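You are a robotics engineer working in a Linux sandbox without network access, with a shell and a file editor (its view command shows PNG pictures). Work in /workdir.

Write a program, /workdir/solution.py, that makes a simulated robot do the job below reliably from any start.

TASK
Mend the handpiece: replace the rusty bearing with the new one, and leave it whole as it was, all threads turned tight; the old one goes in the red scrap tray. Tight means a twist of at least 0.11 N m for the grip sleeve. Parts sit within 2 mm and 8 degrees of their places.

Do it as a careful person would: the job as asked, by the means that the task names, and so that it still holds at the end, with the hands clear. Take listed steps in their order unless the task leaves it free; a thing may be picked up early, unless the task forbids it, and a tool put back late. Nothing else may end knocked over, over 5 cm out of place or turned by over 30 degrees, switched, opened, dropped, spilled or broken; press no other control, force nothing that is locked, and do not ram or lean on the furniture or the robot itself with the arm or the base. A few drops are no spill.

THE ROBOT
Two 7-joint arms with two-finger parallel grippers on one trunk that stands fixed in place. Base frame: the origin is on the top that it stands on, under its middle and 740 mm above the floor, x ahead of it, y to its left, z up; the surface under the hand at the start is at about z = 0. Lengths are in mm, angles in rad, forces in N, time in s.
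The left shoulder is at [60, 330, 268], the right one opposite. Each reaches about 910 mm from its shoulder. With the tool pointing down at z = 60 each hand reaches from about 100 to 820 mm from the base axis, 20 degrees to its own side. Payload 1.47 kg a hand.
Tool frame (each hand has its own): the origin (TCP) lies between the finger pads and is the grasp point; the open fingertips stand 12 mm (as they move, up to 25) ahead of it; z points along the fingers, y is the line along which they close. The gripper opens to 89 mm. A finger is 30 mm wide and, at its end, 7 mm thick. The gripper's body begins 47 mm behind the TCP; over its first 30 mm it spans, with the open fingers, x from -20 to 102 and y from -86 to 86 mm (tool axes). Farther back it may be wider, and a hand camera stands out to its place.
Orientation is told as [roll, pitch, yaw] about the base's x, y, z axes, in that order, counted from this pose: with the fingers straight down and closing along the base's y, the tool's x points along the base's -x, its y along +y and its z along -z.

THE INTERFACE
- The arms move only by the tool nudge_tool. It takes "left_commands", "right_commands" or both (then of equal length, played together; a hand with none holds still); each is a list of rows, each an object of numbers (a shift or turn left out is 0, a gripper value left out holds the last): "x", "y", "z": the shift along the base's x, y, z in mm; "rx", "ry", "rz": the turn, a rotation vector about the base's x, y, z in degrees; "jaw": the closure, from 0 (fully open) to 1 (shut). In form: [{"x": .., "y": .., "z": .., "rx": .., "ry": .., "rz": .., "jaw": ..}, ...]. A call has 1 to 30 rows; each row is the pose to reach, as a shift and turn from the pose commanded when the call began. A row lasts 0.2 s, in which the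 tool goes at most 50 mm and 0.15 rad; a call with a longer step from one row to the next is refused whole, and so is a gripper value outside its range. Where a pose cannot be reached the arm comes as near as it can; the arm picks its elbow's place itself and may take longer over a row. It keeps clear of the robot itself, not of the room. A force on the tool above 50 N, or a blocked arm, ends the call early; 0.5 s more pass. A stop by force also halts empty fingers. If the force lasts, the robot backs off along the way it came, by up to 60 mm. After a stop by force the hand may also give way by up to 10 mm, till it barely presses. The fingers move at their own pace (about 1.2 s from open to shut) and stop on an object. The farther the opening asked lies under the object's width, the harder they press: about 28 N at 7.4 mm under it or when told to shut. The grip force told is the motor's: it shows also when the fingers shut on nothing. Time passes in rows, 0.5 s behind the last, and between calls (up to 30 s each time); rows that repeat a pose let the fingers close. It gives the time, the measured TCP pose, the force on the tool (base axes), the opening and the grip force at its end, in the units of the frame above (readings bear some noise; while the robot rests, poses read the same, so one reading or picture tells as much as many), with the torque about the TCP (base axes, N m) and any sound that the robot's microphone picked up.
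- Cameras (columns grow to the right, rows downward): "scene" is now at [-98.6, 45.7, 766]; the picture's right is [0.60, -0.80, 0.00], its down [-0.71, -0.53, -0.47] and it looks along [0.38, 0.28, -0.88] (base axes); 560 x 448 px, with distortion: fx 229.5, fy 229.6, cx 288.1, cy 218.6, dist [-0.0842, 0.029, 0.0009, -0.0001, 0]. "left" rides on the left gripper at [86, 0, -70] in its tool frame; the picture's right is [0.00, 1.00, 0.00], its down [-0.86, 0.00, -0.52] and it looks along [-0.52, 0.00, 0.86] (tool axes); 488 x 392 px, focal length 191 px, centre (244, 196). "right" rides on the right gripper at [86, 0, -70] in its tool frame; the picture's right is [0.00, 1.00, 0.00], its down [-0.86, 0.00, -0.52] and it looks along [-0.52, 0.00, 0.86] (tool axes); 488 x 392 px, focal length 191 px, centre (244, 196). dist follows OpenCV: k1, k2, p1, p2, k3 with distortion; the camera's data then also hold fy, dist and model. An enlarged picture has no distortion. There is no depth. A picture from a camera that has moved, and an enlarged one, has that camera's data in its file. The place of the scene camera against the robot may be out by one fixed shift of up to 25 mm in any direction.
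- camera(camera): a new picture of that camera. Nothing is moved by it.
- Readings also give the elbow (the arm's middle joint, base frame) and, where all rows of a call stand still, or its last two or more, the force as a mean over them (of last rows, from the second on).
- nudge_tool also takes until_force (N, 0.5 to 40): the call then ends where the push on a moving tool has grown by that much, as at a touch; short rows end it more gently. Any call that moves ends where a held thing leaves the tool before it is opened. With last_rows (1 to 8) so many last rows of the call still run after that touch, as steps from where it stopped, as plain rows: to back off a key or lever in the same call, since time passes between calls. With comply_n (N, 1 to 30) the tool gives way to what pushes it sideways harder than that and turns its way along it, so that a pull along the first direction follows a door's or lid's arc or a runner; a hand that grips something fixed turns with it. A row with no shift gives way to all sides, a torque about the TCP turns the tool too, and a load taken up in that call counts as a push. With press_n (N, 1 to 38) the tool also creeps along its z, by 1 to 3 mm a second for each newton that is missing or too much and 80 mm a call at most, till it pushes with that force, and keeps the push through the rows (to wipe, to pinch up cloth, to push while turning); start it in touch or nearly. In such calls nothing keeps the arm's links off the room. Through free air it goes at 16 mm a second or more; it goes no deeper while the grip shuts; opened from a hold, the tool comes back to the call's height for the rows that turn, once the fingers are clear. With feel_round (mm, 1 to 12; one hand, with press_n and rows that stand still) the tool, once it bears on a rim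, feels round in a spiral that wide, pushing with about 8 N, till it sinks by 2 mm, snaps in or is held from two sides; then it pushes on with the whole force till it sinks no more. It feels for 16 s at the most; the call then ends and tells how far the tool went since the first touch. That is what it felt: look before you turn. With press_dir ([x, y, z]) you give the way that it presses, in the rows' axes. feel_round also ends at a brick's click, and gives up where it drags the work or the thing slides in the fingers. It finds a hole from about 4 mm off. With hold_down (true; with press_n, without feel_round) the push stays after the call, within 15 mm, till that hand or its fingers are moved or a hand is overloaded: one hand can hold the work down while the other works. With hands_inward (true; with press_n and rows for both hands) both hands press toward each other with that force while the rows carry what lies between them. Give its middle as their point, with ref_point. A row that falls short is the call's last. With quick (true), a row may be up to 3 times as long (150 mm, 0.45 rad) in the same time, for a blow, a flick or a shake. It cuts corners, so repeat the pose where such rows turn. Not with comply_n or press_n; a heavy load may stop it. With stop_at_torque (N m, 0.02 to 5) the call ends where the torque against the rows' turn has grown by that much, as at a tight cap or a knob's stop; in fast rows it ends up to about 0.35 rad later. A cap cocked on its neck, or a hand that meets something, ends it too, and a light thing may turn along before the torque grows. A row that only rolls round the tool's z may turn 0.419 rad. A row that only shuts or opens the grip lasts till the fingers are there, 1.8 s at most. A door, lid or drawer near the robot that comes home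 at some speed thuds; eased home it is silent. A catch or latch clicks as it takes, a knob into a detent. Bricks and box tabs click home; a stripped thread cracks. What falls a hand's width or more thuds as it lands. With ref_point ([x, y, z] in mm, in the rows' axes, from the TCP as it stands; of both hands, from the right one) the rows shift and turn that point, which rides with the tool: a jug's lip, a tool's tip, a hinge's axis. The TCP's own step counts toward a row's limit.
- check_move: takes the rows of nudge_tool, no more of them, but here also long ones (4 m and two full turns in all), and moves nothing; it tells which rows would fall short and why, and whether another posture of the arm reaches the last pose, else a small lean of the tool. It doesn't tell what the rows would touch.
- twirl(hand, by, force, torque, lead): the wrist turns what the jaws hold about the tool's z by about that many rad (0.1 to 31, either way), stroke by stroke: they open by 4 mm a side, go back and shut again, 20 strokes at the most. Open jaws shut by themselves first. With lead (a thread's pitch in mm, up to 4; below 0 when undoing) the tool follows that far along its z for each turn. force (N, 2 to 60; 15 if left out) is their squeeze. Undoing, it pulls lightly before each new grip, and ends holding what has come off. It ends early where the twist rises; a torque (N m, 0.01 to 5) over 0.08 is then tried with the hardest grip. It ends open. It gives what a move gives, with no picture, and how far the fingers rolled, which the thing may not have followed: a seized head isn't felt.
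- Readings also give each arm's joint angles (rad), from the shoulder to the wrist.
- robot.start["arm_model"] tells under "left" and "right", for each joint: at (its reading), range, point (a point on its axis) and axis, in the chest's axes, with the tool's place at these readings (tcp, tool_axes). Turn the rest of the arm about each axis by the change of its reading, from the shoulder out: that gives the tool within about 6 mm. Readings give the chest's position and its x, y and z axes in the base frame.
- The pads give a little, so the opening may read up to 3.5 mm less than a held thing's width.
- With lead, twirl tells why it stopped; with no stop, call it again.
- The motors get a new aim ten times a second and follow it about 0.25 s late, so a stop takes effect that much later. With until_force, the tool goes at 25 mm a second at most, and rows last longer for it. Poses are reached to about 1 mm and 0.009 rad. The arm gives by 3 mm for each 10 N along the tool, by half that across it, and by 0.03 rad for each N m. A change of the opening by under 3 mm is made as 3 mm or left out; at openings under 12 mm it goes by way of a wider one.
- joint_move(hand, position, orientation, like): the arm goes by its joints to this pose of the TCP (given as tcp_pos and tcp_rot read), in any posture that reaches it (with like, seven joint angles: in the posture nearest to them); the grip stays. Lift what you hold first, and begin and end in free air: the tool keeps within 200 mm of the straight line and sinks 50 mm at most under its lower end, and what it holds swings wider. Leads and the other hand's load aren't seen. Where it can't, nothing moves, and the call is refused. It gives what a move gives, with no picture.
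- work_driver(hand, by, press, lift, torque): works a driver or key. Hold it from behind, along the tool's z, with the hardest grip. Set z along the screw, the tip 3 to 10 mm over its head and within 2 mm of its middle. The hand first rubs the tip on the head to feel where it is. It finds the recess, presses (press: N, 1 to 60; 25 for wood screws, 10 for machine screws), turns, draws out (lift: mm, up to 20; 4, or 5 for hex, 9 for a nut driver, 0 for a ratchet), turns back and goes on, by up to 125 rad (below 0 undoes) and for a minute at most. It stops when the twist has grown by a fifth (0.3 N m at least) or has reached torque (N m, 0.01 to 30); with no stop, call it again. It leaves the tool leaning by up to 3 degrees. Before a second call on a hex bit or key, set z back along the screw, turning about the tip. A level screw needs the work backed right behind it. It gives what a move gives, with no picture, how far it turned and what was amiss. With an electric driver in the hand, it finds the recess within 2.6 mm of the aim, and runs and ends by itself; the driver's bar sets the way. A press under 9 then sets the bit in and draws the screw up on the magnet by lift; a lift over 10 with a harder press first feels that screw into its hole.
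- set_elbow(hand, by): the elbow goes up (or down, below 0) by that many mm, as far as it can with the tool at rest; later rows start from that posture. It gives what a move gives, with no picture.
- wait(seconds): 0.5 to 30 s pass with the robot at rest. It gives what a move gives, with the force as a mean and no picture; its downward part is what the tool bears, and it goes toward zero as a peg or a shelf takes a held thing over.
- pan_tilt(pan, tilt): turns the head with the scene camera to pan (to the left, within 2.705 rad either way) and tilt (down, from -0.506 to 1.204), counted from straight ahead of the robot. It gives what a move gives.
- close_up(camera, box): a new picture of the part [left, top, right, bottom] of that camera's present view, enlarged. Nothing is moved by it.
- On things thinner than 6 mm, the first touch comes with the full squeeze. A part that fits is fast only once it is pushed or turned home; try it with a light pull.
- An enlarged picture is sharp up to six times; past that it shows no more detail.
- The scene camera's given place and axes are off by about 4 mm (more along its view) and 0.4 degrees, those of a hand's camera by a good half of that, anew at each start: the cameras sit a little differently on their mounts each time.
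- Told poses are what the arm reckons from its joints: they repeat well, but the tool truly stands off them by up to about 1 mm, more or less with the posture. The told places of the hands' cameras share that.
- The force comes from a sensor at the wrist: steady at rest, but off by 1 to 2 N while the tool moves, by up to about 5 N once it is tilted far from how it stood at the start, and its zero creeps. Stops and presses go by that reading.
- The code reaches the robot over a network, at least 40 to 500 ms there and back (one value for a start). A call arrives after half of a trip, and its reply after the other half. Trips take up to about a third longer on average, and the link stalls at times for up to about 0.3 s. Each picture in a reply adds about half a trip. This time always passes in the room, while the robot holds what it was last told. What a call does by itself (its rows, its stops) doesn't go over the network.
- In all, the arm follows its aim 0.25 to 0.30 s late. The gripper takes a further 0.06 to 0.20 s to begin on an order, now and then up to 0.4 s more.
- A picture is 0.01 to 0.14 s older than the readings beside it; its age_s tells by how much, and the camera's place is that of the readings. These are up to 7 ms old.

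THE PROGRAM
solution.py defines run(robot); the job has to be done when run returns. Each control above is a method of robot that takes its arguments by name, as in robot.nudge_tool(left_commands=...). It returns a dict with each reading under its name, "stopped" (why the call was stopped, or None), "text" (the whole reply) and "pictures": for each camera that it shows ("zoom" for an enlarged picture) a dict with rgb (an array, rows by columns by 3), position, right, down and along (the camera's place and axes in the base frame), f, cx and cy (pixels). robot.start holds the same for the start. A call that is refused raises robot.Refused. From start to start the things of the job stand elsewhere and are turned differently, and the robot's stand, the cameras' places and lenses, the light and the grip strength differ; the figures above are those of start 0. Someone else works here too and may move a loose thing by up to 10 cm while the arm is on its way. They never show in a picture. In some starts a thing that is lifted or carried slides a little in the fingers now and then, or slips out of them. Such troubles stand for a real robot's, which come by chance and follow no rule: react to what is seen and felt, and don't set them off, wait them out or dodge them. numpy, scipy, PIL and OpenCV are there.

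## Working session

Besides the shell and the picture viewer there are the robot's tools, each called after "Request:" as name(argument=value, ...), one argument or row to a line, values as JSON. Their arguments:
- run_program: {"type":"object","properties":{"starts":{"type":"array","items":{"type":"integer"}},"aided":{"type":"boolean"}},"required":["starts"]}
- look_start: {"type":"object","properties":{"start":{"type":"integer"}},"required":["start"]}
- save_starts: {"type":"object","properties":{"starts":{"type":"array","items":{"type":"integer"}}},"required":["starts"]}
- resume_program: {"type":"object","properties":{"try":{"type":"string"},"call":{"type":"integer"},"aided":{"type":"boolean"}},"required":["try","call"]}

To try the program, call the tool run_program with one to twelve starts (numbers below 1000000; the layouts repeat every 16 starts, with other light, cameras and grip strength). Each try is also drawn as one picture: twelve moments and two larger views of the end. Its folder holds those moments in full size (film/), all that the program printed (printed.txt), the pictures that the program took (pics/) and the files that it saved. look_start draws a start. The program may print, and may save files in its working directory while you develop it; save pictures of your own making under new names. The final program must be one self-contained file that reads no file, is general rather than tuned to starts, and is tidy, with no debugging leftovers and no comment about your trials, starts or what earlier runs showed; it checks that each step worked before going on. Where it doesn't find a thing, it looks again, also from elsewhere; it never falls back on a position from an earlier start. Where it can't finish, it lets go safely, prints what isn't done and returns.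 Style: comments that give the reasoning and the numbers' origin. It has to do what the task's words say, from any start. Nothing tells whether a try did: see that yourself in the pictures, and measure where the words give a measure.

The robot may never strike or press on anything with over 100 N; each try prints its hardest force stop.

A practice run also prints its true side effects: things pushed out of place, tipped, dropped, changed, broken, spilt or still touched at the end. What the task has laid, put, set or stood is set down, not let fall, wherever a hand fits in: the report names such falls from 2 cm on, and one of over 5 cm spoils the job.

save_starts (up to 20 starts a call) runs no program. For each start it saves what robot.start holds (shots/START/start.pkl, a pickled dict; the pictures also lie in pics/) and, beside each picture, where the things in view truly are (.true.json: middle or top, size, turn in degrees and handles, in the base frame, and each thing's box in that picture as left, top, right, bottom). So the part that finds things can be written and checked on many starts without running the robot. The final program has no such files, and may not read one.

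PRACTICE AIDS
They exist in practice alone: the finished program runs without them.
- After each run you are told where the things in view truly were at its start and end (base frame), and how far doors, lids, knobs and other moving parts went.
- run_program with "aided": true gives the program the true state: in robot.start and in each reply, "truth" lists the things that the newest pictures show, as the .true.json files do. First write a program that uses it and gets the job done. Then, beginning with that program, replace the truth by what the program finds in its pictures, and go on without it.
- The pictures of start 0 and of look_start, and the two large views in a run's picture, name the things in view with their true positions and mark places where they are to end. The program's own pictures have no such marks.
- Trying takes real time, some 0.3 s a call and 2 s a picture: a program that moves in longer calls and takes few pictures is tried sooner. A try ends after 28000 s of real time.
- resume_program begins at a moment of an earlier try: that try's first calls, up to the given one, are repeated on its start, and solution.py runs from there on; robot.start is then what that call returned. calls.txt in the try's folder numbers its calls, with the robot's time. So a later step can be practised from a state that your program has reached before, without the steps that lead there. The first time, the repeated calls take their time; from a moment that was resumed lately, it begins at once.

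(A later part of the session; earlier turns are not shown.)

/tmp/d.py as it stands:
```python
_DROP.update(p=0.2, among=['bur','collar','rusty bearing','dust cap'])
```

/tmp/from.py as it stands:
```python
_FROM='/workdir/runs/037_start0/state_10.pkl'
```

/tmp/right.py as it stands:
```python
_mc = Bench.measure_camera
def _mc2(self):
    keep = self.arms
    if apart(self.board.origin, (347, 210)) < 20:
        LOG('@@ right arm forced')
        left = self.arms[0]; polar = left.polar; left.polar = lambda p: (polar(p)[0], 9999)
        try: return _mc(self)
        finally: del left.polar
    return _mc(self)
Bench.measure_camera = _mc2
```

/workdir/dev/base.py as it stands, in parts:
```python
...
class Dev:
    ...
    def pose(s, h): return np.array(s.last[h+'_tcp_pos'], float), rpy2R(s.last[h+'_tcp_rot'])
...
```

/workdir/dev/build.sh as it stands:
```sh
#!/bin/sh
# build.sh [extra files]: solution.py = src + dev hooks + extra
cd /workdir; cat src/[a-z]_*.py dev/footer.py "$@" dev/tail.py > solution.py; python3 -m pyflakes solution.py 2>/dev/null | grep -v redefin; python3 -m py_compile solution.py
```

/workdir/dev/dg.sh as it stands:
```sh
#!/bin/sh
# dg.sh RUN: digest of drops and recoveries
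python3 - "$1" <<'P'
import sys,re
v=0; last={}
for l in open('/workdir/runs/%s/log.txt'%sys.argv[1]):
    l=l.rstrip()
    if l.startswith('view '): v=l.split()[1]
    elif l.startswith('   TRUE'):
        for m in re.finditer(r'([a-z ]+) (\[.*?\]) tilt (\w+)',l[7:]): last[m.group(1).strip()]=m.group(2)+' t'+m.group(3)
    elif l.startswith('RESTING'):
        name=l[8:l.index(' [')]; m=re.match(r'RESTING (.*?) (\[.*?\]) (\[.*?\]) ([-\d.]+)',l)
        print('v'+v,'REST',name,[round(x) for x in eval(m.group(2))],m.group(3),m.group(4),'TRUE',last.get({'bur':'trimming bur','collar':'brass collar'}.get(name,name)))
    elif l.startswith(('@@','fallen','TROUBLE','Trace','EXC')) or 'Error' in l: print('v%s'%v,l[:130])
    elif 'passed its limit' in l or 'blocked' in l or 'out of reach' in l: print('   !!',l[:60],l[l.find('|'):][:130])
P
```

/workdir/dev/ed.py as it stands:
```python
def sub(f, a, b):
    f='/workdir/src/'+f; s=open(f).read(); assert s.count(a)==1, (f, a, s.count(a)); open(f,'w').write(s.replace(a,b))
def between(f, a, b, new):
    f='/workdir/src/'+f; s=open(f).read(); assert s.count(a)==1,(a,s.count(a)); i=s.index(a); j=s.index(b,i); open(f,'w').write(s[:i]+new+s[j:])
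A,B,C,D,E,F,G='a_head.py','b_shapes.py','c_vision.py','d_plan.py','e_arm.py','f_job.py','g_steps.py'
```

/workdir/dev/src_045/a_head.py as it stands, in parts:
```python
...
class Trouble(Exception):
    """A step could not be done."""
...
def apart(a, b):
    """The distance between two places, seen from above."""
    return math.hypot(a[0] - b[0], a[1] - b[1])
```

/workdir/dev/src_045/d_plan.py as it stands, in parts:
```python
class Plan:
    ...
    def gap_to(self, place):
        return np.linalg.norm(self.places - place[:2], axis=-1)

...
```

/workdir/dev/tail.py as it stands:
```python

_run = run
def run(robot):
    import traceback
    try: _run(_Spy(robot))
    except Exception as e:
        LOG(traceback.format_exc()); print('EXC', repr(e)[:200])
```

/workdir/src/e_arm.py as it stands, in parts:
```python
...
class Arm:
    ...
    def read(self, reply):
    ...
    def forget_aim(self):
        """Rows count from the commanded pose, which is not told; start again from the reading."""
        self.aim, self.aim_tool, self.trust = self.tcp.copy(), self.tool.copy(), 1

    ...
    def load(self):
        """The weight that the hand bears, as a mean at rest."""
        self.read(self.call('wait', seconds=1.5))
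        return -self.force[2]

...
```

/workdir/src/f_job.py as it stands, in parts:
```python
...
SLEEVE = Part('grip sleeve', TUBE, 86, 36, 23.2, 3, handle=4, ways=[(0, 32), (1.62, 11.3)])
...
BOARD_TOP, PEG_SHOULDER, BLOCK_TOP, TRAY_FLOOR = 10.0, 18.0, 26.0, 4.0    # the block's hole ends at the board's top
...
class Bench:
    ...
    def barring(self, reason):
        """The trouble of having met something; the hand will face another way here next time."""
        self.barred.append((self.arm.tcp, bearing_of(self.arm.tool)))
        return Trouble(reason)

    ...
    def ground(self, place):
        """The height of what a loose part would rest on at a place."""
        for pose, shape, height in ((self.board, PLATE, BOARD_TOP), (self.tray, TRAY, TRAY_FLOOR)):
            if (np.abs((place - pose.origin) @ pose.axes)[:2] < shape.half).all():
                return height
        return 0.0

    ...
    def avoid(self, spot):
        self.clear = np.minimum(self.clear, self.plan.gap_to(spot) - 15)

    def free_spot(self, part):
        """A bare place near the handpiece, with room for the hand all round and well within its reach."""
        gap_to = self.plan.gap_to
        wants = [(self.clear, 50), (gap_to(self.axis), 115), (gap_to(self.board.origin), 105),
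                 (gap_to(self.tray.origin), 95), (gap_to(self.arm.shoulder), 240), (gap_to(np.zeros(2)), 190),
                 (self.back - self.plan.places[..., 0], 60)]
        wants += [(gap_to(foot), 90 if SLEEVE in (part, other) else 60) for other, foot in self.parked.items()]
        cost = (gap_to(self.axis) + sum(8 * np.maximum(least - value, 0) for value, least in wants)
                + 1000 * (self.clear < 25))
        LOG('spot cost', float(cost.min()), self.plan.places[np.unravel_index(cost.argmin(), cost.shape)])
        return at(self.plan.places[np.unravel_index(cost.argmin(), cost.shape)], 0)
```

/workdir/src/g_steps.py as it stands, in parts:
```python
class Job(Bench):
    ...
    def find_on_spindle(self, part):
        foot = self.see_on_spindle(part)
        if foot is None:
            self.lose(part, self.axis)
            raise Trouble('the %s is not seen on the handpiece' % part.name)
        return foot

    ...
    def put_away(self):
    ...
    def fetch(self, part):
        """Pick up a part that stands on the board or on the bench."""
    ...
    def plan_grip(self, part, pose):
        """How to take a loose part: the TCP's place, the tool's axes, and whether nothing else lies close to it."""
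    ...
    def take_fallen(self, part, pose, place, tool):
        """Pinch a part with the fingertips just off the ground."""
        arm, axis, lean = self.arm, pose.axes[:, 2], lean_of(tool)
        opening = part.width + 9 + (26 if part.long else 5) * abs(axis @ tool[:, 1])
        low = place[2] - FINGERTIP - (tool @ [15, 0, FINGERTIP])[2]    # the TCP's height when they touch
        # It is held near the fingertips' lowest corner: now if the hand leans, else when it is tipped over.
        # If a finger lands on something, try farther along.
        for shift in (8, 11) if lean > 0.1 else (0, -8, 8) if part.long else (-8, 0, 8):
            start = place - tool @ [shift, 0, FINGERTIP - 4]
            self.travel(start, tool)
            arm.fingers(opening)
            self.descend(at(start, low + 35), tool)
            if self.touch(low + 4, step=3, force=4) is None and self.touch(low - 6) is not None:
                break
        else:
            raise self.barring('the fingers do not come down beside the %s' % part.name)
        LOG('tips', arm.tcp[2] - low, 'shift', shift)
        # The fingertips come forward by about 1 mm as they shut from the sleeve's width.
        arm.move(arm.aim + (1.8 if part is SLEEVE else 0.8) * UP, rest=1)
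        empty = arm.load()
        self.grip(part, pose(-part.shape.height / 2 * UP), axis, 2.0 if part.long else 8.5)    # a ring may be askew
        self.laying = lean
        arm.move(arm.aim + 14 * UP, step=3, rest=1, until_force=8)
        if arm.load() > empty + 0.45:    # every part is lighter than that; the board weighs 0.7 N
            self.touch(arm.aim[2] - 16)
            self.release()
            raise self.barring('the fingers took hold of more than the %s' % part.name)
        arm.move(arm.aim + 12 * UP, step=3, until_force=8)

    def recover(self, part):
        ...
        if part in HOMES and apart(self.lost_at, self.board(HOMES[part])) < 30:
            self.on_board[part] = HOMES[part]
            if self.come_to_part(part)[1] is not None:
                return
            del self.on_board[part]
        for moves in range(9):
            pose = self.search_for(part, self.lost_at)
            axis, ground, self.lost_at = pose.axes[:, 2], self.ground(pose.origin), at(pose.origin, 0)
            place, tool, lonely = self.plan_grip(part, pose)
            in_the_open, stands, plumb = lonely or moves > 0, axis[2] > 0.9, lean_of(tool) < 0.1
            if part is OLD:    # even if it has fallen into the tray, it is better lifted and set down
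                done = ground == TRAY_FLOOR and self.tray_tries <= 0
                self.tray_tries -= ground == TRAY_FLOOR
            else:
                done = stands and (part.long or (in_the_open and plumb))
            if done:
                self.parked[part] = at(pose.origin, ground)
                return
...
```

View /workdir/pics/m.png

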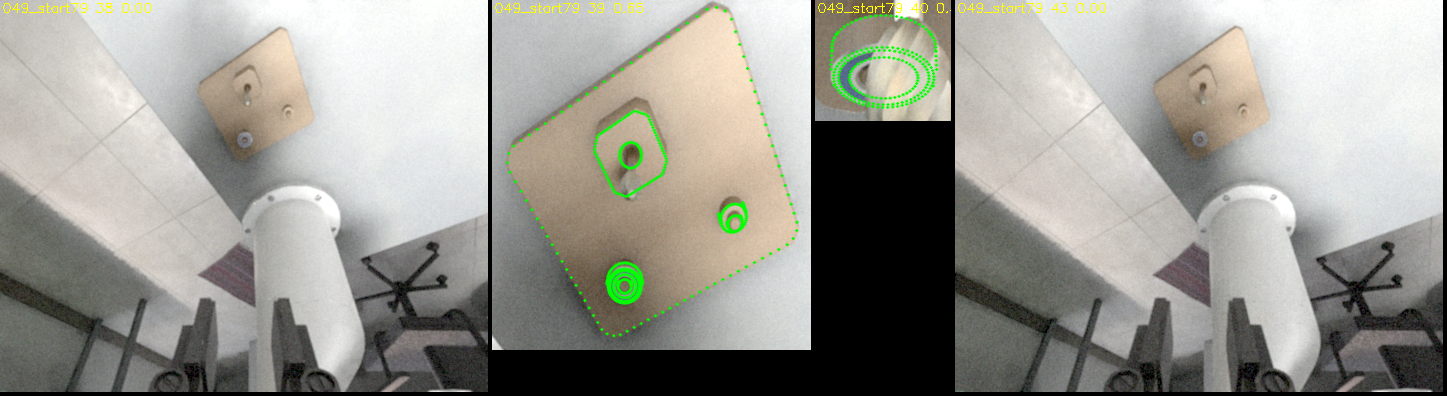

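```bash
cd /workdir && cat > /tmp/e.py <<'E'
from ed import *
sub(F, '''                 (gap_to(self.tray.origin), 95), (gap_to(self.arm.shoulder), 240), (gap_to(np.zeros(2)), 190),
                 (self.back - self.plan.places[..., 0], 60)]
''', '''                 (gap_to(self.tray.origin), 95), (gap_to(np.zeros(2)), 190), (self.back - self.plan.places[..., 0], 60)]
        wants += [(gap_to(arm.shoulder), 240) for arm in self.arms]
''')
sub(G, '''        if foot is None:
            raise Trouble('the %s is not where it was' % part.name)
''', '''        if foot is None:    # it may only be hidden from this side
            raise self.barring('the %s is not seen where it was' % part.name)
''')
sub(G, '''        empty = arm.load()
''', '''        empty = arm.load()
''')
sub(G, '''        if arm.load() > empty + 0.45:    # every part is lighter than that; the board weighs 0.7 N
''', '''        if self.ground(place) == BOARD_TOP and arm.load() > empty + 0.4:    # the board weighs 0.7 N
''')
sub(G, "'the fingers took hold of more than the %s' % part.name", "'the fingers caught a peg with the %s' % part.name")
E
./py /tmp/e.py; sed -n '/def take_fallen/,/def recover/p' src/g_steps.py; cat dev/drop.py
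```

```text
    def take_fallen(self, part, pose, place, tool):
        """Pinch a part with the fingertips just off the ground."""
        arm, axis, lean = self.arm, pose.axes[:, 2], lean_of(tool)
        opening = part.width + 9 + (26 if part.long else 5) * abs(axis @ tool[:, 1])
        low = place[2] - FINGERTIP - (tool @ [15, 0, FINGERTIP])[2]    # the TCP's height when they touch
        # It is held near the fingertips' lowest corner: now if the hand leans, else when it is tipped over.
        # If a finger lands on something, try farther along.
        for shift in (8, 11) if lean > 0.1 else (0, -8, 8) if part.long else (-8, 0, 8):
            start = place - tool @ [shift, 0, FINGERTIP - 4]
            self.travel(start, tool)
            arm.fingers(opening)
            self.descend(at(start, low + 35), tool)
            if self.touch(low + 4, step=3, force=4) is None and self.touch(low - 6) is not None:
                break
        else:
            raise self.barring('the fingers do not come down beside the %s' % part.name)
        LOG('tips', arm.tcp[2] - low, 'shift', shift)
        # The fingertips come forward by about 1 mm as they shut from the sleeve's width.
        arm.move(arm.aim + (1.8 if part is SLEEVE else 0.8) * UP, rest=1)
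        empty = arm.load()
        self.grip(part, pose(-part.shape.height / 2 * UP), axis, 2.0 if part.long else 8.5)    # a ring may be askew
        self.laying = lean
        arm.move(arm.aim + 14 * UP, step=3, rest=1, until_force=8)
        if self.ground(place) == BOARD_TOP and arm.load() > empty + 0.4:    # the board weighs 0.7 N
            self.touch(arm.aim[2] - 16)
            self.release()
            raise self.barring('the fingers caught a peg with the %s' % part.name)
        arm.move(arm.aim + 12 * UP, step=3, until_force=8)

    def recover(self, part):

# ---- dev: let go of parts in mid air at random moments ----
import random as _rnd
_DROP = dict(p=0.14, most=1, parts=None)
_dropped = {}; _job = []; _rng = _rnd.Random()
_ji4 = Job.__init__
def _ji5(self, robot):
    _ji4(self, robot); _job.append(self); _rng.seed(_DROP.get('seed', 0) + int(1e3 * self.arms[0].lens.sum() + 10 * self.arms[0].tcp.sum() + np.sum(robot.start['pictures']['left']['rgb'] if 'left' in robot.start['pictures'] else 0)))
Job.__init__ = _ji5
_play = Arm.play
def _pl(self, poses, opening=None, loaded=False, **options):
    j = _job[0]; p = j.held
    if p and opening is None and not loaded and 'step' not in options and _dropped.get(p.name, 0) < _DROP['most'] and j.laying is None \
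            and (_DROP['parts'] is None or p.name in _DROP['parts']) and j.foot()[2] > (165 if apart(self.aim, j.axis) < 20 else 30) and (apart(self.aim, j.axis) > 8 or len(poses) > 3) and _rng.random() < _DROP['p'] * (1 + len(poses) / 6):
        _dropped[p.name] = _dropped.get(p.name, 0) + 1
        k = _rng.randrange(len(poses))
        if k: _play(self, poses[:k])
        LOG('@@@@ dropping', p.name, j.foot())
        _play(self, poses[k:k + 3], p.width + 8, loaded=True)
        _play(self, [(self.aim, self.aim_tool)], 0, loaded=True)
        return False
    return _play(self, poses, opening, loaded, **options)
Arm.play = _pl
_ji6 = Job.__init__
def _ji7(self, robot):
    _ji6(self, robot)
    if _DROP['parts'] is None:
        _DROP['parts'] = _rng.sample(_DROP.get('among', sorted(_PARTS)), _DROP.get('count', 2))
    LOG('@@ will drop', _DROP['parts'])
Job.__init__ = _ji7
```

```bash
cd /workdir && echo "_DROP.update(p=0.22, among=['collar'], count=1)" > /tmp/d.py && dev/build.sh /tmp/right.py dev/drop.py /tmp/d.py
```

```text
(no output)
```

Request:
run_program(
  starts=[75,79,64,65,66,67,68,69,70,73,74,76],
  aided=true,
)

```text
start 75: the program ran to its end; ended at 332 s after 152 calls; force stops 0; side effects: none; picture: runs/050_start75/film.png
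truly, at the start (base frame, mm): trimming bur middle [265.0, 172.0, 169.0], turned -90.0 degrees; grip sleeve middle [265.0, 172.0, 118.0], turned -90.0 degrees; dust cap middle [265.0, 172.0, 156.0], turned -90.0 degrees; scrap top [228.0, 82.0, 4.0], turned 140.0 degrees; yellow lower cast middle [249.0, -57.0, 17.0], turned -90.0 degrees; red scrap tray middle [228.0, 82.0, 10.0], turned 140.0 degrees; parts board middle [347.0, 210.0, 13.0], turned -63.0 degrees; upper articulator frame middle [403.0, -100.0, 10.0], turned -90.0 degrees; handpiece leaflet middle [584.0, 172.0, 133.0], turned -90.0 degrees; black mounting plate middle [250.0, -152.0, 7.0], turned -90.0 degrees
truly, at the end (base frame, mm): new bearing middle [323.0, 223.0, 21.0], turned -63.0 degrees; brass collar middle [265.0, 172.0, 133.0], turned -90.0 degrees; trimming bur middle [365.0, 219.0, 36.0], turned -96.0 degrees; grip sleeve middle [396.0, 108.0, 32.0], turned -8.0 degrees; dust cap middle [299.0, 304.0, 5.0], turned -62.0 degrees; scrap top [228.0, 82.0, 4.0], turned 140.0 degrees; parts board middle [347.0, 210.0, 13.0], turned -63.0 degrees; handpiece leaflet middle [584.0, 172.0, 133.0], turned -90.0 degrees; red scrap tray middle [228.0, 82.0, 10.0], turned 140.0 degrees; yellow lower cast middle [249.0, -57.0, 17.0], turned -90.0 degrees
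Stopped: the hand was stopped on its way to [362. 314. 238.]. Not done: take off the collar; take off the rusty bearing; fit the new bearing; fit the collar; fit the grip sleeve; fit the dust cap; fit the bur.

start 79: the program ran to its end; ended at 1363 s after 670 calls; force stops 0; side effects: none; picture: runs/050_start79/film.png
truly, at the start (base frame, mm): new bearing middle [191.0, 319.0, 21.0], turned -93.0 degrees; trimming bur middle [265.0, 172.0, 169.0], turned -90.0 degrees; grip sleeve middle [265.0, 172.0, 118.0], turned -90.0 degrees; dust cap middle [265.0, 172.0, 156.0], turned -90.0 degrees; scrap top [351.0, 194.0, 4.0], turned -9.0 degrees
truly, at the end (base frame, mm): trimming bur middle [265.0, 172.0, 169.0], turned -106.0 degrees; grip sleeve middle [265.0, 172.0, 118.0], turned -89.0 degrees; dust cap middle [265.0, 172.0, 156.0], turned -89.0 degrees; scrap top [355.0, 194.0, 4.0], turned -10.0 degrees; red scrap tray middle [355.0, 194.0, 10.0], turned -10.0 degrees; parts board middle [206.0, 296.0, 13.0], turned -93.0 degrees; handpiece leaflet middle [584.0, 172.0, 133.0], turned -90.0 degrees; yellow lower cast middle [249.0, -57.0, 17.0], turned -90.0 degrees
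Done: the new bearing is in, the handpiece is whole and tight, the old bearing is in the tray.

start 64: the program ran to its end; ended at 1230 s after 642 calls; force stops 0; side effects: none; picture: runs/050_start64/film.png
truly, at the start (base frame, mm): new bearing middle [158.0, 237.0, 21.0], turned -82.0 degrees; trimming bur middle [265.0, 172.0, 169.0], turned -90.0 degrees; grip sleeve middle [265.0, 172.0, 118.0], turned -90.0 degrees; dust cap middle [265.0, 172.0, 156.0], turned -90.0 degrees; scrap top [225.0, 88.0, 4.0], turned -18.0 degrees; red scrap tray middle [225.0, 88.0, 10.0], turned -18.0 degrees; yellow lower cast middle [249.0, -57.0, 17.0], turned -90.0 degrees; handpiece leaflet middle [584.0, 172.0, 133.0], turned -90.0 degrees; upper articulator frame middle [403.0, -100.0, 10.0], turned -90.0 degrees; black mounting plate middle [250.0, -152.0, 7.0], turned -90.0 degrees; parts board middle [177.0, 218.0, 13.0], turned -82.0 degrees
truly, at the end (base frame, mm): new bearing middle [265.0, 172.0, 127.0], turned -74.0 degrees; trimming bur middle [265.0, 172.0, 169.0], turned -102.0 degrees; grip sleeve middle [265.0, 172.0, 118.0], turned -83.0 degrees; dust cap middle [265.0, 172.0, 156.0], turned 30.0 degrees; scrap top [225.0, 88.0, 4.0], turned -18.0 degrees; red scrap tray middle [225.0, 88.0, 10.0], turned -18.0 degrees; parts board middle [178.0, 217.0, 13.0], turned -82.0 degrees; handpiece leaflet middle [584.0, 172.0, 133.0], turned -90.0 degrees
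Done: the new bearing is in, the handpiece is whole and tight, the old bearing is in the tray.

start 65: the program ran to its end; ended at 921 s after 486 calls; force stops 0; side effects: none; picture: runs/050_start65/film.png
truly, at the start (base frame, mm): new bearing middle [214.0, 293.0, 21.0], turned -110.0 degrees; trimming bur middle [265.0, 172.0, 169.0], turned -90.0 degrees; grip sleeve middle [265.0, 172.0, 118.0], turned -90.0 degrees; dust cap middle [265.0, 172.0, 156.0], turned -90.0 degrees; scrap top [187.0, 152.0, 4.0], turned -180.0 degrees; parts board middle [221.0, 266.0, 13.0], turned -110.0 degrees; handpiece leaflet middle [586.0, 171.0, 133.0], turned -90.0 degrees; red scrap tray middle [187.0, 152.0, 10.0], turned -180.0 degrees
truly, at the end (base frame, mm): new bearing middle [265.0, 172.0, 127.0], turned -145.0 degrees; trimming bur middle [265.0, 172.0, 169.0], turned -106.0 degrees; grip sleeve middle [265.0, 172.0, 118.0], turned -79.0 degrees; dust cap middle [265.0, 172.0, 156.0], turned -89.0 degrees; rusty bearing middle [188.0, 153.0, 7.0], turned 167.0 degrees; scrap top [187.0, 152.0, 4.0], turned -180.0 degrees; red scrap tray middle [187.0, 152.0, 10.0], turned -180.0 degrees; parts board middle [222.0, 267.0, 13.0], turned -110.0 degrees; handpiece leaflet middle [586.0, 171.0, 133.0], turned -90.0 degrees
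Done: the new bearing is in, the handpiece is whole and tight, the old bearing is in the tray.

start 66: the program ran to its end; ended at 648 s after 300 calls; force stops 0; side effects: none; picture: runs/050_start66/film.png
truly, at the start (base frame, mm): new bearing middle [291.0, 329.0, 21.0], turned -75.0 degrees; trimming bur middle [265.0, 172.0, 169.0], turned -90.0 degrees; grip sleeve middle [265.0, 172.0, 118.0], turned -90.0 degrees; dust cap middle [265.0, 172.0, 156.0], turned -90.0 degrees; scrap top [350.0, 180.0, 4.0], turned -91.0 degrees; yellow lower cast middle [249.0, -57.0, 17.0], turned -90.0 degrees; red scrap tray middle [350.0, 180.0, 10.0], turned -91.0 degrees; upper articulator frame middle [403.0, -100.0, 10.0], turned -90.0 degrees; handpiece leaflet middle [584.0, 172.0, 133.0], turned -90.0 degrees; black mounting plate middle [250.0, -152.0, 7.0], turned -90.0 degrees; parts board middle [312.0, 312.0, 13.0], turned -75.0 degrees
truly, at the end (base frame, mm): new bearing middle [291.0, 329.0, 21.0], turned -76.0 degrees; trimming bur middle [331.0, 316.0, 36.0], turned -58.0 degrees; grip sleeve middle [408.0, 79.0, 32.0], turned -93.0 degrees; dust cap middle [186.0, 38.0, 5.0], turned -114.0 degrees; scrap top [350.0, 180.0, 4.0], turned -91.0 degrees; handpiece leaflet middle [584.0, 172.0, 133.0], turned -90.0 degrees; red scrap tray middle [350.0, 180.0, 10.0], turned -91.0 degrees; upper articulator frame middle [403.0, -100.0, 10.0], turned -90.0 degrees; yellow lower cast middle [249.0, -57.0, 17.0], turned -90.0 degrees
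Stopped: there is no room for the hand at [423.  84.  60.]. Not done: take off the collar; take off the rusty bearing; fit the new bearing; fit the collar; fit the grip sleeve; fit the dust cap; fit the bur.

start 67: the program ran to its end; ended at 994 s after 508 calls; force stops 0; side effects: none; picture: runs/050_start67/film.png
truly, at the start (base frame, mm): new bearing middle [284.0, 269.0, 21.0], turned -53.0 degrees; trimming bur middle [265.0, 172.0, 169.0], turned -90.0 degrees; grip sleeve middle [265.0, 172.0, 118.0], turned -90.0 degrees; dust cap middle [265.0, 172.0, 156.0], turned -90.0 degrees; scrap top [196.0, 107.0, 4.0], turned 47.0 degrees; yellow lower cast middle [249.0, -57.0, 17.0], turned -90.0 degrees; red scrap tray middle [196.0, 107.0, 10.0], turned 47.0 degrees; parts board middle [310.0, 261.0, 13.0], turned -53.0 degrees; upper articulator frame middle [403.0, -100.0, 10.0], turned -90.0 degrees; handpiece leaflet middle [584.0, 172.0, 133.0], turned -90.0 degrees; black mounting plate middle [250.0, -152.0, 7.0], turned -90.0 degrees
truly, at the end (base frame, mm): trimming bur middle [265.0, 172.0, 169.0], turned -96.0 degrees; grip sleeve middle [265.0, 172.0, 118.0], turned -88.0 degrees; dust cap middle [265.0, 172.0, 156.0], turned -79.0 degrees; scrap top [197.0, 107.0, 4.0], turned 47.0 degrees; red scrap tray middle [197.0, 107.0, 10.0], turned 47.0 degrees; parts board middle [310.0, 261.0, 13.0], turned -53.0 degrees; handpiece leaflet middle [584.0, 172.0, 133.0], turned -90.0 degrees
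Done: the new bearing is in, the handpiece is whole and tight, the old bearing is in the tray.

start 68: the program ran to its end; ended at 1040 s after 519 calls; force stops 0; side effects: none; picture: runs/050_start68/film.png
truly, at the start (base frame, mm): new bearing middle [302.0, 488.0, 21.0], turned -104.0 degrees; trimming bur middle [215.0, 422.0, 169.0], turned -90.0 degrees; grip sleeve middle [215.0, 422.0, 118.0], turned -90.0 degrees; dust cap middle [215.0, 422.0, 156.0], turned -90.0 degrees; scrap top [106.0, 592.0, 4.0], turned 3.0 degrees; lower articulator frame middle [250.0, -20.0, 14.0], turned -90.0 degrees; red post middle [364.0, -136.0, 50.0], turned -90.0 degrees; cross bar middle [385.0, -20.0, 4.0], turned -90.0 degrees; upper articulator frame middle [353.0, 150.0, 10.0], turned -90.0 degrees; articulator leaflet middle [579.0, -20.0, 133.0], turned -90.0 degrees; red scrap tray middle [106.0, 592.0, 10.0], turned 3.0 degrees; black mounting plate middle [200.0, 98.0, 7.0], turned -90.0 degrees; pin table middle [316.0, -136.0, 15.0], turned -90.0 degrees; yellow lower cast middle [199.0, 193.0, 17.0], turned -90.0 degrees
truly, at the end (base frame, mm): trimming bur middle [215.0, 422.0, 169.0], turned -79.0 degrees; grip sleeve middle [215.0, 422.0, 118.0], turned -79.0 degrees; dust cap middle [215.0, 422.0, 156.0], turned -77.0 degrees; scrap top [106.0, 592.0, 4.0], turned 3.0 degrees; parts board middle [313.0, 462.0, 13.0], turned -104.0 degrees; red scrap tray middle [106.0, 592.0, 10.0], turned 3.0 degrees; handpiece leaflet middle [534.0, 422.0, 133.0], turned -90.0 degrees; flask clamp middle [245.0, -685.0, 103.0], turned -90.0 degrees; yellow lower cast middle [199.0, 193.0, 17.0], turned -90.0 degrees
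Done: the new bearing is in, the handpiece is whole and tight, the old bearing is in the tray.

start 69: the program ran to its end; ended at 1503 s after 679 calls; force stops 0; side effects: none; picture: runs/050_start69/film.png
truly, at the start (base frame, mm): trimming bur middle [265.0, 172.0, 169.0], turned -90.0 degrees; grip sleeve middle [265.0, 172.0, 118.0], turned -90.0 degrees; dust cap middle [265.0, 172.0, 156.0], turned -90.0 degrees; scrap top [339.0, 105.0, 4.0], turned -142.0 degrees; parts board middle [341.0, 295.0, 13.0], turned -75.0 degrees
truly, at the end (base frame, mm): trimming bur middle [265.0, 172.0, 169.0], turned -98.0 degrees; grip sleeve middle [265.0, 172.0, 118.0], turned -122.0 degrees; dust cap middle [265.0, 172.0, 156.0], turned -88.0 degrees; scrap top [339.0, 105.0, 4.0], turned -141.0 degrees; red scrap tray middle [339.0, 105.0, 10.0], turned -141.0 degrees; parts board middle [341.0, 295.0, 13.0], turned -75.0 degrees
Done: the new bearing is in, the handpiece is whole and tight, the old bearing is in the tray.

start 70: the program ran to its end; ended at 1075 s after 562 calls; force stops 0; side effects: none; picture: runs/050_start70/film.png
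truly, at the start (base frame, mm): new bearing middle [311.0, 246.0, 21.0], turned -69.0 degrees; trimming bur middle [265.0, 172.0, 169.0], turned -90.0 degrees; grip sleeve middle [265.0, 172.0, 118.0], turned -90.0 degrees; dust cap middle [265.0, 172.0, 156.0], turned -90.0 degrees; scrap top [214.0, 93.0, 4.0], turned 42.0 degrees
truly, at the end (base frame, mm): new bearing middle [265.0, 172.0, 127.0], turned -111.0 degrees; trimming bur middle [265.0, 172.0, 169.0], turned -85.0 degrees; grip sleeve middle [265.0, 172.0, 118.0], turned -79.0 degrees; dust cap middle [265.0, 172.0, 156.0], turned -97.0 degrees; scrap top [214.0, 93.0, 4.0], turned 42.0 degrees; parts board middle [335.0, 232.0, 13.0], turned -69.0 degrees; red scrap tray middle [214.0, 93.0, 10.0], turned 42.0 degrees
Done: the new bearing is in, the handpiece is whole and tight, the old bearing is in the tray.

start 73: the program ran to its end; ended at 1017 s after 534 calls; force stops 0; side effects: none; picture: runs/050_start73/film.png
truly, at the start (base frame, mm): trimming bur middle [165.0, 172.0, 169.0], turned -90.0 degrees; grip sleeve middle [165.0, 172.0, 118.0], turned -90.0 degrees; dust cap middle [165.0, 172.0, 156.0], turned -90.0 degrees; scrap top [223.0, 96.0, 4.0], turned -143.0 degrees; handpiece leaflet middle [507.0, 167.0, 133.0], turned -90.0 degrees; upper articulator frame middle [303.0, -100.0, 10.0], turned -90.0 degrees
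truly, at the end (base frame, mm): trimming bur middle [165.0, 172.0, 169.0], turned -36.0 degrees; grip sleeve middle [165.0, 172.0, 118.0], turned -89.0 degrees; dust cap middle [165.0, 172.0, 156.0], turned -93.0 degrees; scrap top [223.0, 96.0, 4.0], turned -143.0 degrees; red scrap tray middle [223.0, 96.0, 10.0], turned -143.0 degrees; parts board middle [69.0, 180.0, 13.0], turned -84.0 degrees; guide pin middle [314.0, -554.0, 61.0], turned -90.0 degrees; plaster mould middle [155.0, -651.0, 14.0], turned -90.0 degrees; gold flask bottom middle [155.0, -773.0, 17.0], turned -90.0 degrees; yellow lower cast middle [149.0, -57.0, 17.0], turned -90.0 degrees
Done: the new bearing is in, the handpiece is whole and tight, the old bearing is in the tray.

start 74: the program ran to its end; ended at 1485 s after 654 calls; force stops 0; side effects: none; picture: runs/050_start74/film.png
truly, at the start (base frame, mm): trimming bur middle [265.0, 222.0, 169.0], turned -90.0 degrees; grip sleeve middle [265.0, 222.0, 118.0], turned -90.0 degrees; dust cap middle [265.0, 222.0, 156.0], turned -90.0 degrees; scrap top [180.0, 204.0, 4.0], turned -161.0 degrees; parts board middle [336.0, 357.0, 13.0], turned -88.0 degrees
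truly, at the end (base frame, mm): trimming bur middle [265.0, 222.0, 169.0], turned -92.0 degrees; grip sleeve middle [265.0, 222.0, 118.0], turned -76.0 degrees; dust cap middle [265.0, 222.0, 156.0], turned -99.0 degrees; rusty bearing middle [175.0, 207.0, 7.0], turned -103.0 degrees; scrap top [180.0, 204.0, 4.0], turned -161.0 degrees; red scrap tray middle [180.0, 204.0, 10.0], turned -161.0 degrees; parts board middle [336.0, 357.0, 13.0], turned -88.0 degrees; handpiece leaflet middle [586.0, 223.0, 133.0], turned -90.0 degrees
Done: the new bearing is in, the handpiece is whole and tight, the old bearing is in the tray.

start 76: the program ran to its end; ended at 1085 s after 522 calls; force stops 0; side effects: none; picture: runs/050_start76/film.png
truly, at the start (base frame, mm): new bearing middle [356.0, 242.0, 21.0], turned -85.0 degrees; trimming bur middle [265.0, 172.0, 169.0], turned -90.0 degrees; grip sleeve middle [265.0, 172.0, 118.0], turned -90.0 degrees; dust cap middle [265.0, 172.0, 156.0], turned -90.0 degrees; scrap top [265.0, 59.0, 4.0], turned -90.0 degrees; handpiece leaflet middle [584.0, 172.0, 133.0], turned -90.0 degrees; upper articulator frame middle [403.0, -100.0, 10.0], turned -90.0 degrees; red scrap tray middle [265.0, 59.0, 10.0], turned -90.0 degrees; yellow lower cast middle [249.0, -57.0, 17.0], turned -90.0 degrees; parts board middle [374.0, 221.0, 13.0], turned -85.0 degrees; black mounting plate middle [250.0, -152.0, 7.0], turned -90.0 degrees
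truly, at the end (base frame, mm): new bearing middle [265.0, 172.0, 127.0], turned -72.0 degrees; trimming bur middle [265.0, 172.0, 169.0], turned -104.0 degrees; grip sleeve middle [265.0, 172.0, 118.0], turned -68.0 degrees; dust cap middle [265.0, 172.0, 156.0], turned -90.0 degrees; scrap top [265.0, 59.0, 4.0], turned -90.0 degrees; red scrap tray middle [265.0, 59.0, 10.0], turned -90.0 degrees; parts board middle [374.0, 221.0, 13.0], turned -85.0 degrees; handpiece leaflet middle [584.0, 172.0, 133.0], turned -90.0 degrees
Done: the new bearing is in, the handpiece is whole and tight, the old bearing is in the tray.
```

```bash
cd /workdir; for s in 75 66 79 69 74 64; do echo "== $s"; dev/dg.sh 050_start$s | cut -c1-130| head -22; done
```

```text
== 75
v0 @@ will drop ['collar']
v4 @@ right arm forced
   !!   r t315 c132 [369.7, 284.1, 237.3] b53 tilt [-2.0, 1.0] F [ )
v26 TROUBLE the hand was stopped on its way to [362. 314. 238.]
   !!   r t318 c135 [368.8, 284.9, 236.3] b53 tilt [-2.0, 1.0] F [ )
v27 TROUBLE the hand was stopped on its way to [362. 314. 238.]
   !!   r t321 c139 [368.1, 284.9, 238.3] b52 tilt [-0.0, 3.0] F [ )
v28 TROUBLE the hand was stopped on its way to [362. 314. 238.]
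   !!   r t323 c142 [366.7, 285.6, 237.9] b51 tilt [-1.0, 5.0] F [ )
v29 TROUBLE the hand was stopped on its way to [362. 314. 238.]
   !!   r t326 c145 [366.0, 286.4, 237.6] b51 tilt [-1.0, 5.0] F [ )
v30 TROUBLE the hand was stopped on its way to [362. 314. 238.]
   !!   r t328 c148 [365.0, 287.5, 236.5] b50 tilt [0.0, 5.0] F [0 )
v31 TROUBLE the hand was stopped on its way to [362. 314. 238.]
   !!   r t332 c152 [364.1, 285.1, 245.8] b50 tilt [8.0, 5.0] F [0 )
== 66
v0 @@ will drop ['collar']
v29 @@@@ dropping collar [291.26, 120.6, 176.5]
v29 TROUBLE the part has left the fingers
v40 REST collar [256, -30, 7] [-0.19, 0.98, -0.05] 0.26 TRUE [430, 84, 6] t90
v43 REST collar [457, -31, 5] [0.01, -0.99, -0.14] 0.35 TRUE [430, 84, 6] t90
v48 REST collar [431, 83, 6] [0.99, -0.13, 0.0] 0.8 TRUE [430, 84, 6] t90
v49 TROUBLE there is no room for the hand at [423.  84.  60.]
v56 REST collar [431, 83, 6] [0.99, -0.12, -0.04] 0.73 TRUE [430, 84, 6] t90
v57 TROUBLE there is no room for the hand at [423.  84.  60.]
v64 REST collar [431, 83, 5] [0.99, -0.13, -0.0] 0.82 TRUE [430, 84, 6] t90
v65 TROUBLE there is no room for the hand at [423.  84.  60.]
v72 REST collar [431, 83, 5] [-0.99, 0.11, 0.01] 0.77 TRUE [430, 84, 6] t90
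v73 TROUBLE there is no room for the hand at [423.  84.  60.]
v80 REST collar [431, 83, 5] [-0.99, 0.12, -0.0] 0.77 TRUE [430, 84, 6] t90
v81 TROUBLE there is no room for the hand at [423.  84.  60.]
== 79
v0 @@ will drop ['collar']
v29 @@@@ dropping collar [316.49, 210.79, 176.1]
v29 TROUBLE the part has left the fingers
v39 REST collar [314, 223, 12] [-0.98, 0.17, -0.06] 0.33 TRUE [356, 216, 8] t0
v42 REST collar [379, 382, 6] [-0.03, 1.0, -0.03] 0.25 TRUE [356, 216, 8] t0
v48 REST collar [357, 216, 7] [-0.01, -0.01, 1.0] 0.76 TRUE [356, 216, 8] t0
v49 TROUBLE the fingers do not come down beside the collar
v56 REST collar [366, 373, 6] [-0.2, 0.98, 0.02] 0.06 TRUE [357, 216, 8] t0
v61 REST collar [343, 71, 6] [-0.53, 0.85, -0.01] 0.04 TRUE [357, 216, 8] t0
v68 REST collar [358, 216, 8] [-0.0, -0.0, 1.0] 0.8 TRUE [357, 216, 8] t0
v69 fallen collar lonely False plumb True squared True ahead -0.0
v75 REST collar [367, 284, 3] [-0.0, -0.01, 1.0] 0.78 TRUE [367, 284, 4] t0
v86 TROUBLE the new bearing is not seen where it was
== 69
v0 @@ will drop ['collar']
v29 @@@@ dropping collar [303.83, 105.36, 175.3]
v29 TROUBLE the part has left the fingers
v39 REST collar [384, 102, 10] [0.71, -0.71, -0.03] 0.26 TRUE [353, 98, 10] t90
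v42 REST collar [273, -32, 6] [0.98, 0.17, -0.09] 0.28 TRUE [353, 98, 10] t90
v51 REST collar [340, 67, 10] [0.62, -0.78, -0.07] 0.33 TRUE [353, 98, 10] t90
v54 REST collar [303, 108, 10] [-0.62, 0.79, 0.01] 0.28 TRUE [353, 98, 10] t90
v65 REST collar [250, -30, 7] [0.03, 1.0, -0.02] 0.25 TRUE [353, 98, 10] t90
v68 REST collar [466, -158, 6] [-0.01, -0.97, -0.23] 0.32 TRUE [353, 98, 10] t90
v74 REST collar [353, 98, 10] [-0.16, 0.99, -0.0] 0.72 TRUE [353, 98, 10] t90
v75 fallen collar lonely False plumb True squared True ahead -1.0
v81 REST collar [336, -18, 6] [0.77, 0.64, 0.01] 0.75 TRUE [337, -18, 6] t90
v82 fallen collar lonely False plumb True squared True ahead 1.0
v88 REST collar [335, -15, 4] [0.0, -0.0, 1.0] 0.87 TRUE [336, -16, 4] t0
== 74
v0 @@ will drop ['collar']
v28 @@@@ dropping collar [254.1, 198.3, 175.9]
v28 TROUBLE the part has left the fingers
v41 REST collar [272, 19, 6] [0.99, 0.11, -0.05] 0.23 TRUE [481, 129, 6] t90
v44 REST collar [139, 225, 10] [0.3, -0.94, -0.19] 0.44 TRUE [481, 129, 6] t90
v54 REST collar [164, 167, 11] [0.31, -0.95, -0.1] 0.31 TRUE [481, 129, 6] t90
v57 REST collar [202, 246, 11] [-0.2, 0.97, -0.14] 0.33 TRUE [481, 129, 6] t90
v68 REST collar [334, -42, 6] [-0.26, 0.96, -0.08] 0.32 TRUE [481, 129, 6] t90
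v71 REST collar [271, -11, 6] [0.99, -0.11, 0.02] 0.24 TRUE [481, 129, 6] t90
v76 REST collar [479, 129, 6] [0.7, 0.72, -0.05] 0.57 TRUE [481, 129, 6] t90
v77 TROUBLE there is no room for the hand at [478. 129.  61.]
v85 REST collar [480, 128, 6] [-0.75, -0.66, -0.01] 0.48 TRUE [481, 128, 6] t90
v86 fallen collar lonely False plumb True squared True ahead 0.83
v92 REST collar [172, 101, 4] [-0.01, 0.0, 1.0] 0.69 TRUE [173, 100, 4] t0
== 64
v0 @@ will drop ['collar']
v29 @@@@ dropping collar [288.91, 229.39, 175.7]
v29 TROUBLE the part has left the fingers
v36 REST collar [288, 233, 3] [0.01, -0.0, 1.0] 0.91 TRUE [288, 234, 4] t0
v37 fallen collar lonely False plumb True squared True ahead 0.0
v43 REST collar [297, 275, 3] [0.0, -0.0, 1.0] 0.88 TRUE [298, 275, 4] t0
v74 TROUBLE the dust cap is not seen where it was
v87 REST dust cap [315, 380, 6] [-0.01, -1.0, 0.01] 0.17 TRUE [339, 331, 5] t0
v90 REST dust cap [264, 380, 7] [0.12, 0.99, -0.02] 0.16 TRUE [339, 331, 5] t0
v95 REST dust cap [339, 331, 4] [0.01, -0.0, 1.0] 0.81 TRUE [339, 331, 5] t0
v96 fallen dust cap lonely False plumb True squared True ahead 0.01
v102 REST dust cap [355, 229, 5] [0.01, -0.01, 1.0] 0.83 TRUE [356, 230, 5] t0
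```

```bash
cd /workdir && cat > /tmp/e.py <<'E'
from ed import *
sub(F, '''        wants += [(gap_to(arm.shoulder), 240) for arm in self.arms]
''', '''        wants += [(gap_to(arm.shoulder), 240) for arm in self.arms] + [(-gap_to(self.arm.shoulder), -600)]
''')
sub(G, '''            place, tool, lonely = self.plan_grip(part, pose)
''', '''            if SLEEVE in self.parked and apart(self.parked[SLEEVE], pose.origin) < 40:    # too tall to work beside
                self.avoid(pose.origin)
                self.fetch(SLEEVE)
                self.put_away()
                continue
            place, tool, lonely = self.plan_grip(part, pose)
''')
E
./py /tmp/e.py && sed -n '/    def recover/,/    # ---- the order/p' src/g_steps.py && grep "#### state" runs/050_start66/log.txt; grep -n "dropping" -A4 runs/050_start66/log.txt | cut -c1-160; cat dev/from.sh
```

```text
    def recover(self, part):
        """Find a lost part and get it upright again: on the spindle, on the board or on the bench."""
        self.arm.look()  #DEV
        if apart(self.lost_at, self.axis) < 30:
            self.come_to_handpiece(part)
            if self.see_on_spindle(part) is not None:
                return self.mounted.append(part)
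        if part in HOMES and apart(self.lost_at, self.board(HOMES[part])) < 30:
            self.on_board[part] = HOMES[part]
            if self.come_to_part(part)[1] is not None:
                return
            del self.on_board[part]
        for moves in range(9):
            pose = self.search_for(part, self.lost_at)
            axis, ground, self.lost_at = pose.axes[:, 2], self.ground(pose.origin), at(pose.origin, 0)
            if SLEEVE in self.parked and apart(self.parked[SLEEVE], pose.origin) < 40:    # too tall to work beside
                self.avoid(pose.origin)
                self.fetch(SLEEVE)
                self.put_away()
                continue
            place, tool, lonely = self.plan_grip(part, pose)
            in_the_open, stands, plumb = lonely or moves > 0, axis[2] > 0.9, lean_of(tool) < 0.1
            if part is OLD:    # even if it has fallen into the tray, it is better lifted and set down
                done = ground == TRAY_FLOOR and self.tray_tries <= 0
                self.tray_tries -= ground == TRAY_FLOOR
            else:
                done = stands and (part.long or (in_the_open and plumb))
            if done:
                self.parked[part] = at(pose.origin, ground)
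                return
            self.take_fallen(part, pose, place, tool)
            squared, ahead = abs(self.arm.holding - part.width) < 1, axis @ tool[:, 0]
            LOG('fallen', part.name, 'lonely', lonely, 'plumb', plumb, 'squared', squared, 'ahead', ahead)
            if part.long and in_the_open and ahead > 0.9:    # it stands best on the spindle; a level hand reaches that
                self.put_on(part)
                return self.rise()
            if plumb and squared and not (part.long or stands) and (part is not CAP or ahead > -0.3):
                self.laying = TIP_OVER
            self.put_away()
            if not self.lost(part):
                return
        raise Trouble('the %s could not be stood up' % part.name)

    # ---- the order of work ----
#### state 12 call 0 find the handpiece, the parts board and the scrap tray
#### state 11 call 7 measure the camera
#### state 10 call 30 take off the bur
#### state 9 call 60 take off the dust cap
#### state 8 call 91 take off the grip sleeve
#### state 7 call 129 take off the collar
273:@@@@ dropping collar [291.26, 120.6, 176.5]
274-   TRUE brass collar [437, 109, 9] tilt 106
275-  l t349 c150 [319.4, 36.6, 201.8] b-23 tilt [-6.0, -1.0] F [0.0, -0.9, 0.4] q137 [0.4, 0.4, 0.3] w 20.0 heard: thud
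276-   TRUE brass collar [430, 84, 6] tilt 90
277-  l t350 c151 [319.2, 36.9, 201.8] b-23 tilt [-6.0, -3.0] F [0.2, -0.3, 0.2] q137 [0.4, 0.4, 0.3] w 0.0 
#!/bin/sh
# from.sh RUN NN [extra]: build solution.py to resume at state NN of RUN; prints the call number
cd /workdir; r=$1; n=$2; shift 2; echo "_FROM='/workdir/runs/$r/state_$n.pkl'" > /tmp/from.py; dev/build.sh /tmp/from.py "$@"; grep "#### state ${n#0} " runs/$r/log.txt
```

```bash
cd /workdir && cat > dev/sync.py <<'E'
_jis = Job.__init__
def _jis2(self, robot):
    _jis(self, robot); self.arm.read(robot.start); self.arm.forget_aim()
Job.__init__ = _jis2
E
dev/from.sh 050_start66 07 dev/sync.py
```

```text
#### state 7 call 129 take off the collar
```

Request:
resume_program(
  try="050_start66",
  call=151,
  aided=true,
)

```text
start 66: the program ran to its end; ended at 1319 s after 498 calls; force stops 0; side effects: none; picture: runs/051_start66/film.png
truly, at the start (base frame, mm): new bearing middle [291.0, 329.0, 21.0], turned -75.0 degrees; trimming bur middle [265.0, 172.0, 169.0], turned -90.0 degrees; grip sleeve middle [265.0, 172.0, 118.0], turned -90.0 degrees; dust cap middle [265.0, 172.0, 156.0], turned -90.0 degrees; scrap top [350.0, 180.0, 4.0], turned -91.0 degrees; yellow lower cast middle [249.0, -57.0, 17.0], turned -90.0 degrees; red scrap tray middle [350.0, 180.0, 10.0], turned -91.0 degrees; upper articulator frame middle [403.0, -100.0, 10.0], turned -90.0 degrees; handpiece leaflet middle [584.0, 172.0, 133.0], turned -90.0 degrees; black mounting plate middle [250.0, -152.0, 7.0], turned -90.0 degrees; parts board middle [312.0, 312.0, 13.0], turned -75.0 degrees
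truly, at the end (base frame, mm): trimming bur middle [265.0, 172.0, 169.0], turned -97.0 degrees; grip sleeve middle [265.0, 172.0, 118.0], turned -83.0 degrees; dust cap middle [265.0, 172.0, 156.0], turned -85.0 degrees; scrap top [350.0, 180.0, 4.0], turned -91.0 degrees; red scrap tray middle [350.0, 180.0, 10.0], turned -91.0 degrees; parts board middle [312.0, 311.0, 13.0], turned -76.0 degrees; handpiece leaflet middle [584.0, 172.0, 133.0], turned -90.0 degrees; yellow lower cast middle [249.0, -57.0, 17.0], turned -90.0 degrees
Done: the new bearing is in, the handpiece is whole and tight, the old bearing is in the tray.
```

```bash
cd /workdir && ./py dev/final.py && cp solution.py dev/final_052.py && cp -r src dev/src_052
```

```text
unused edges eye
once __call__
1655 lines
```

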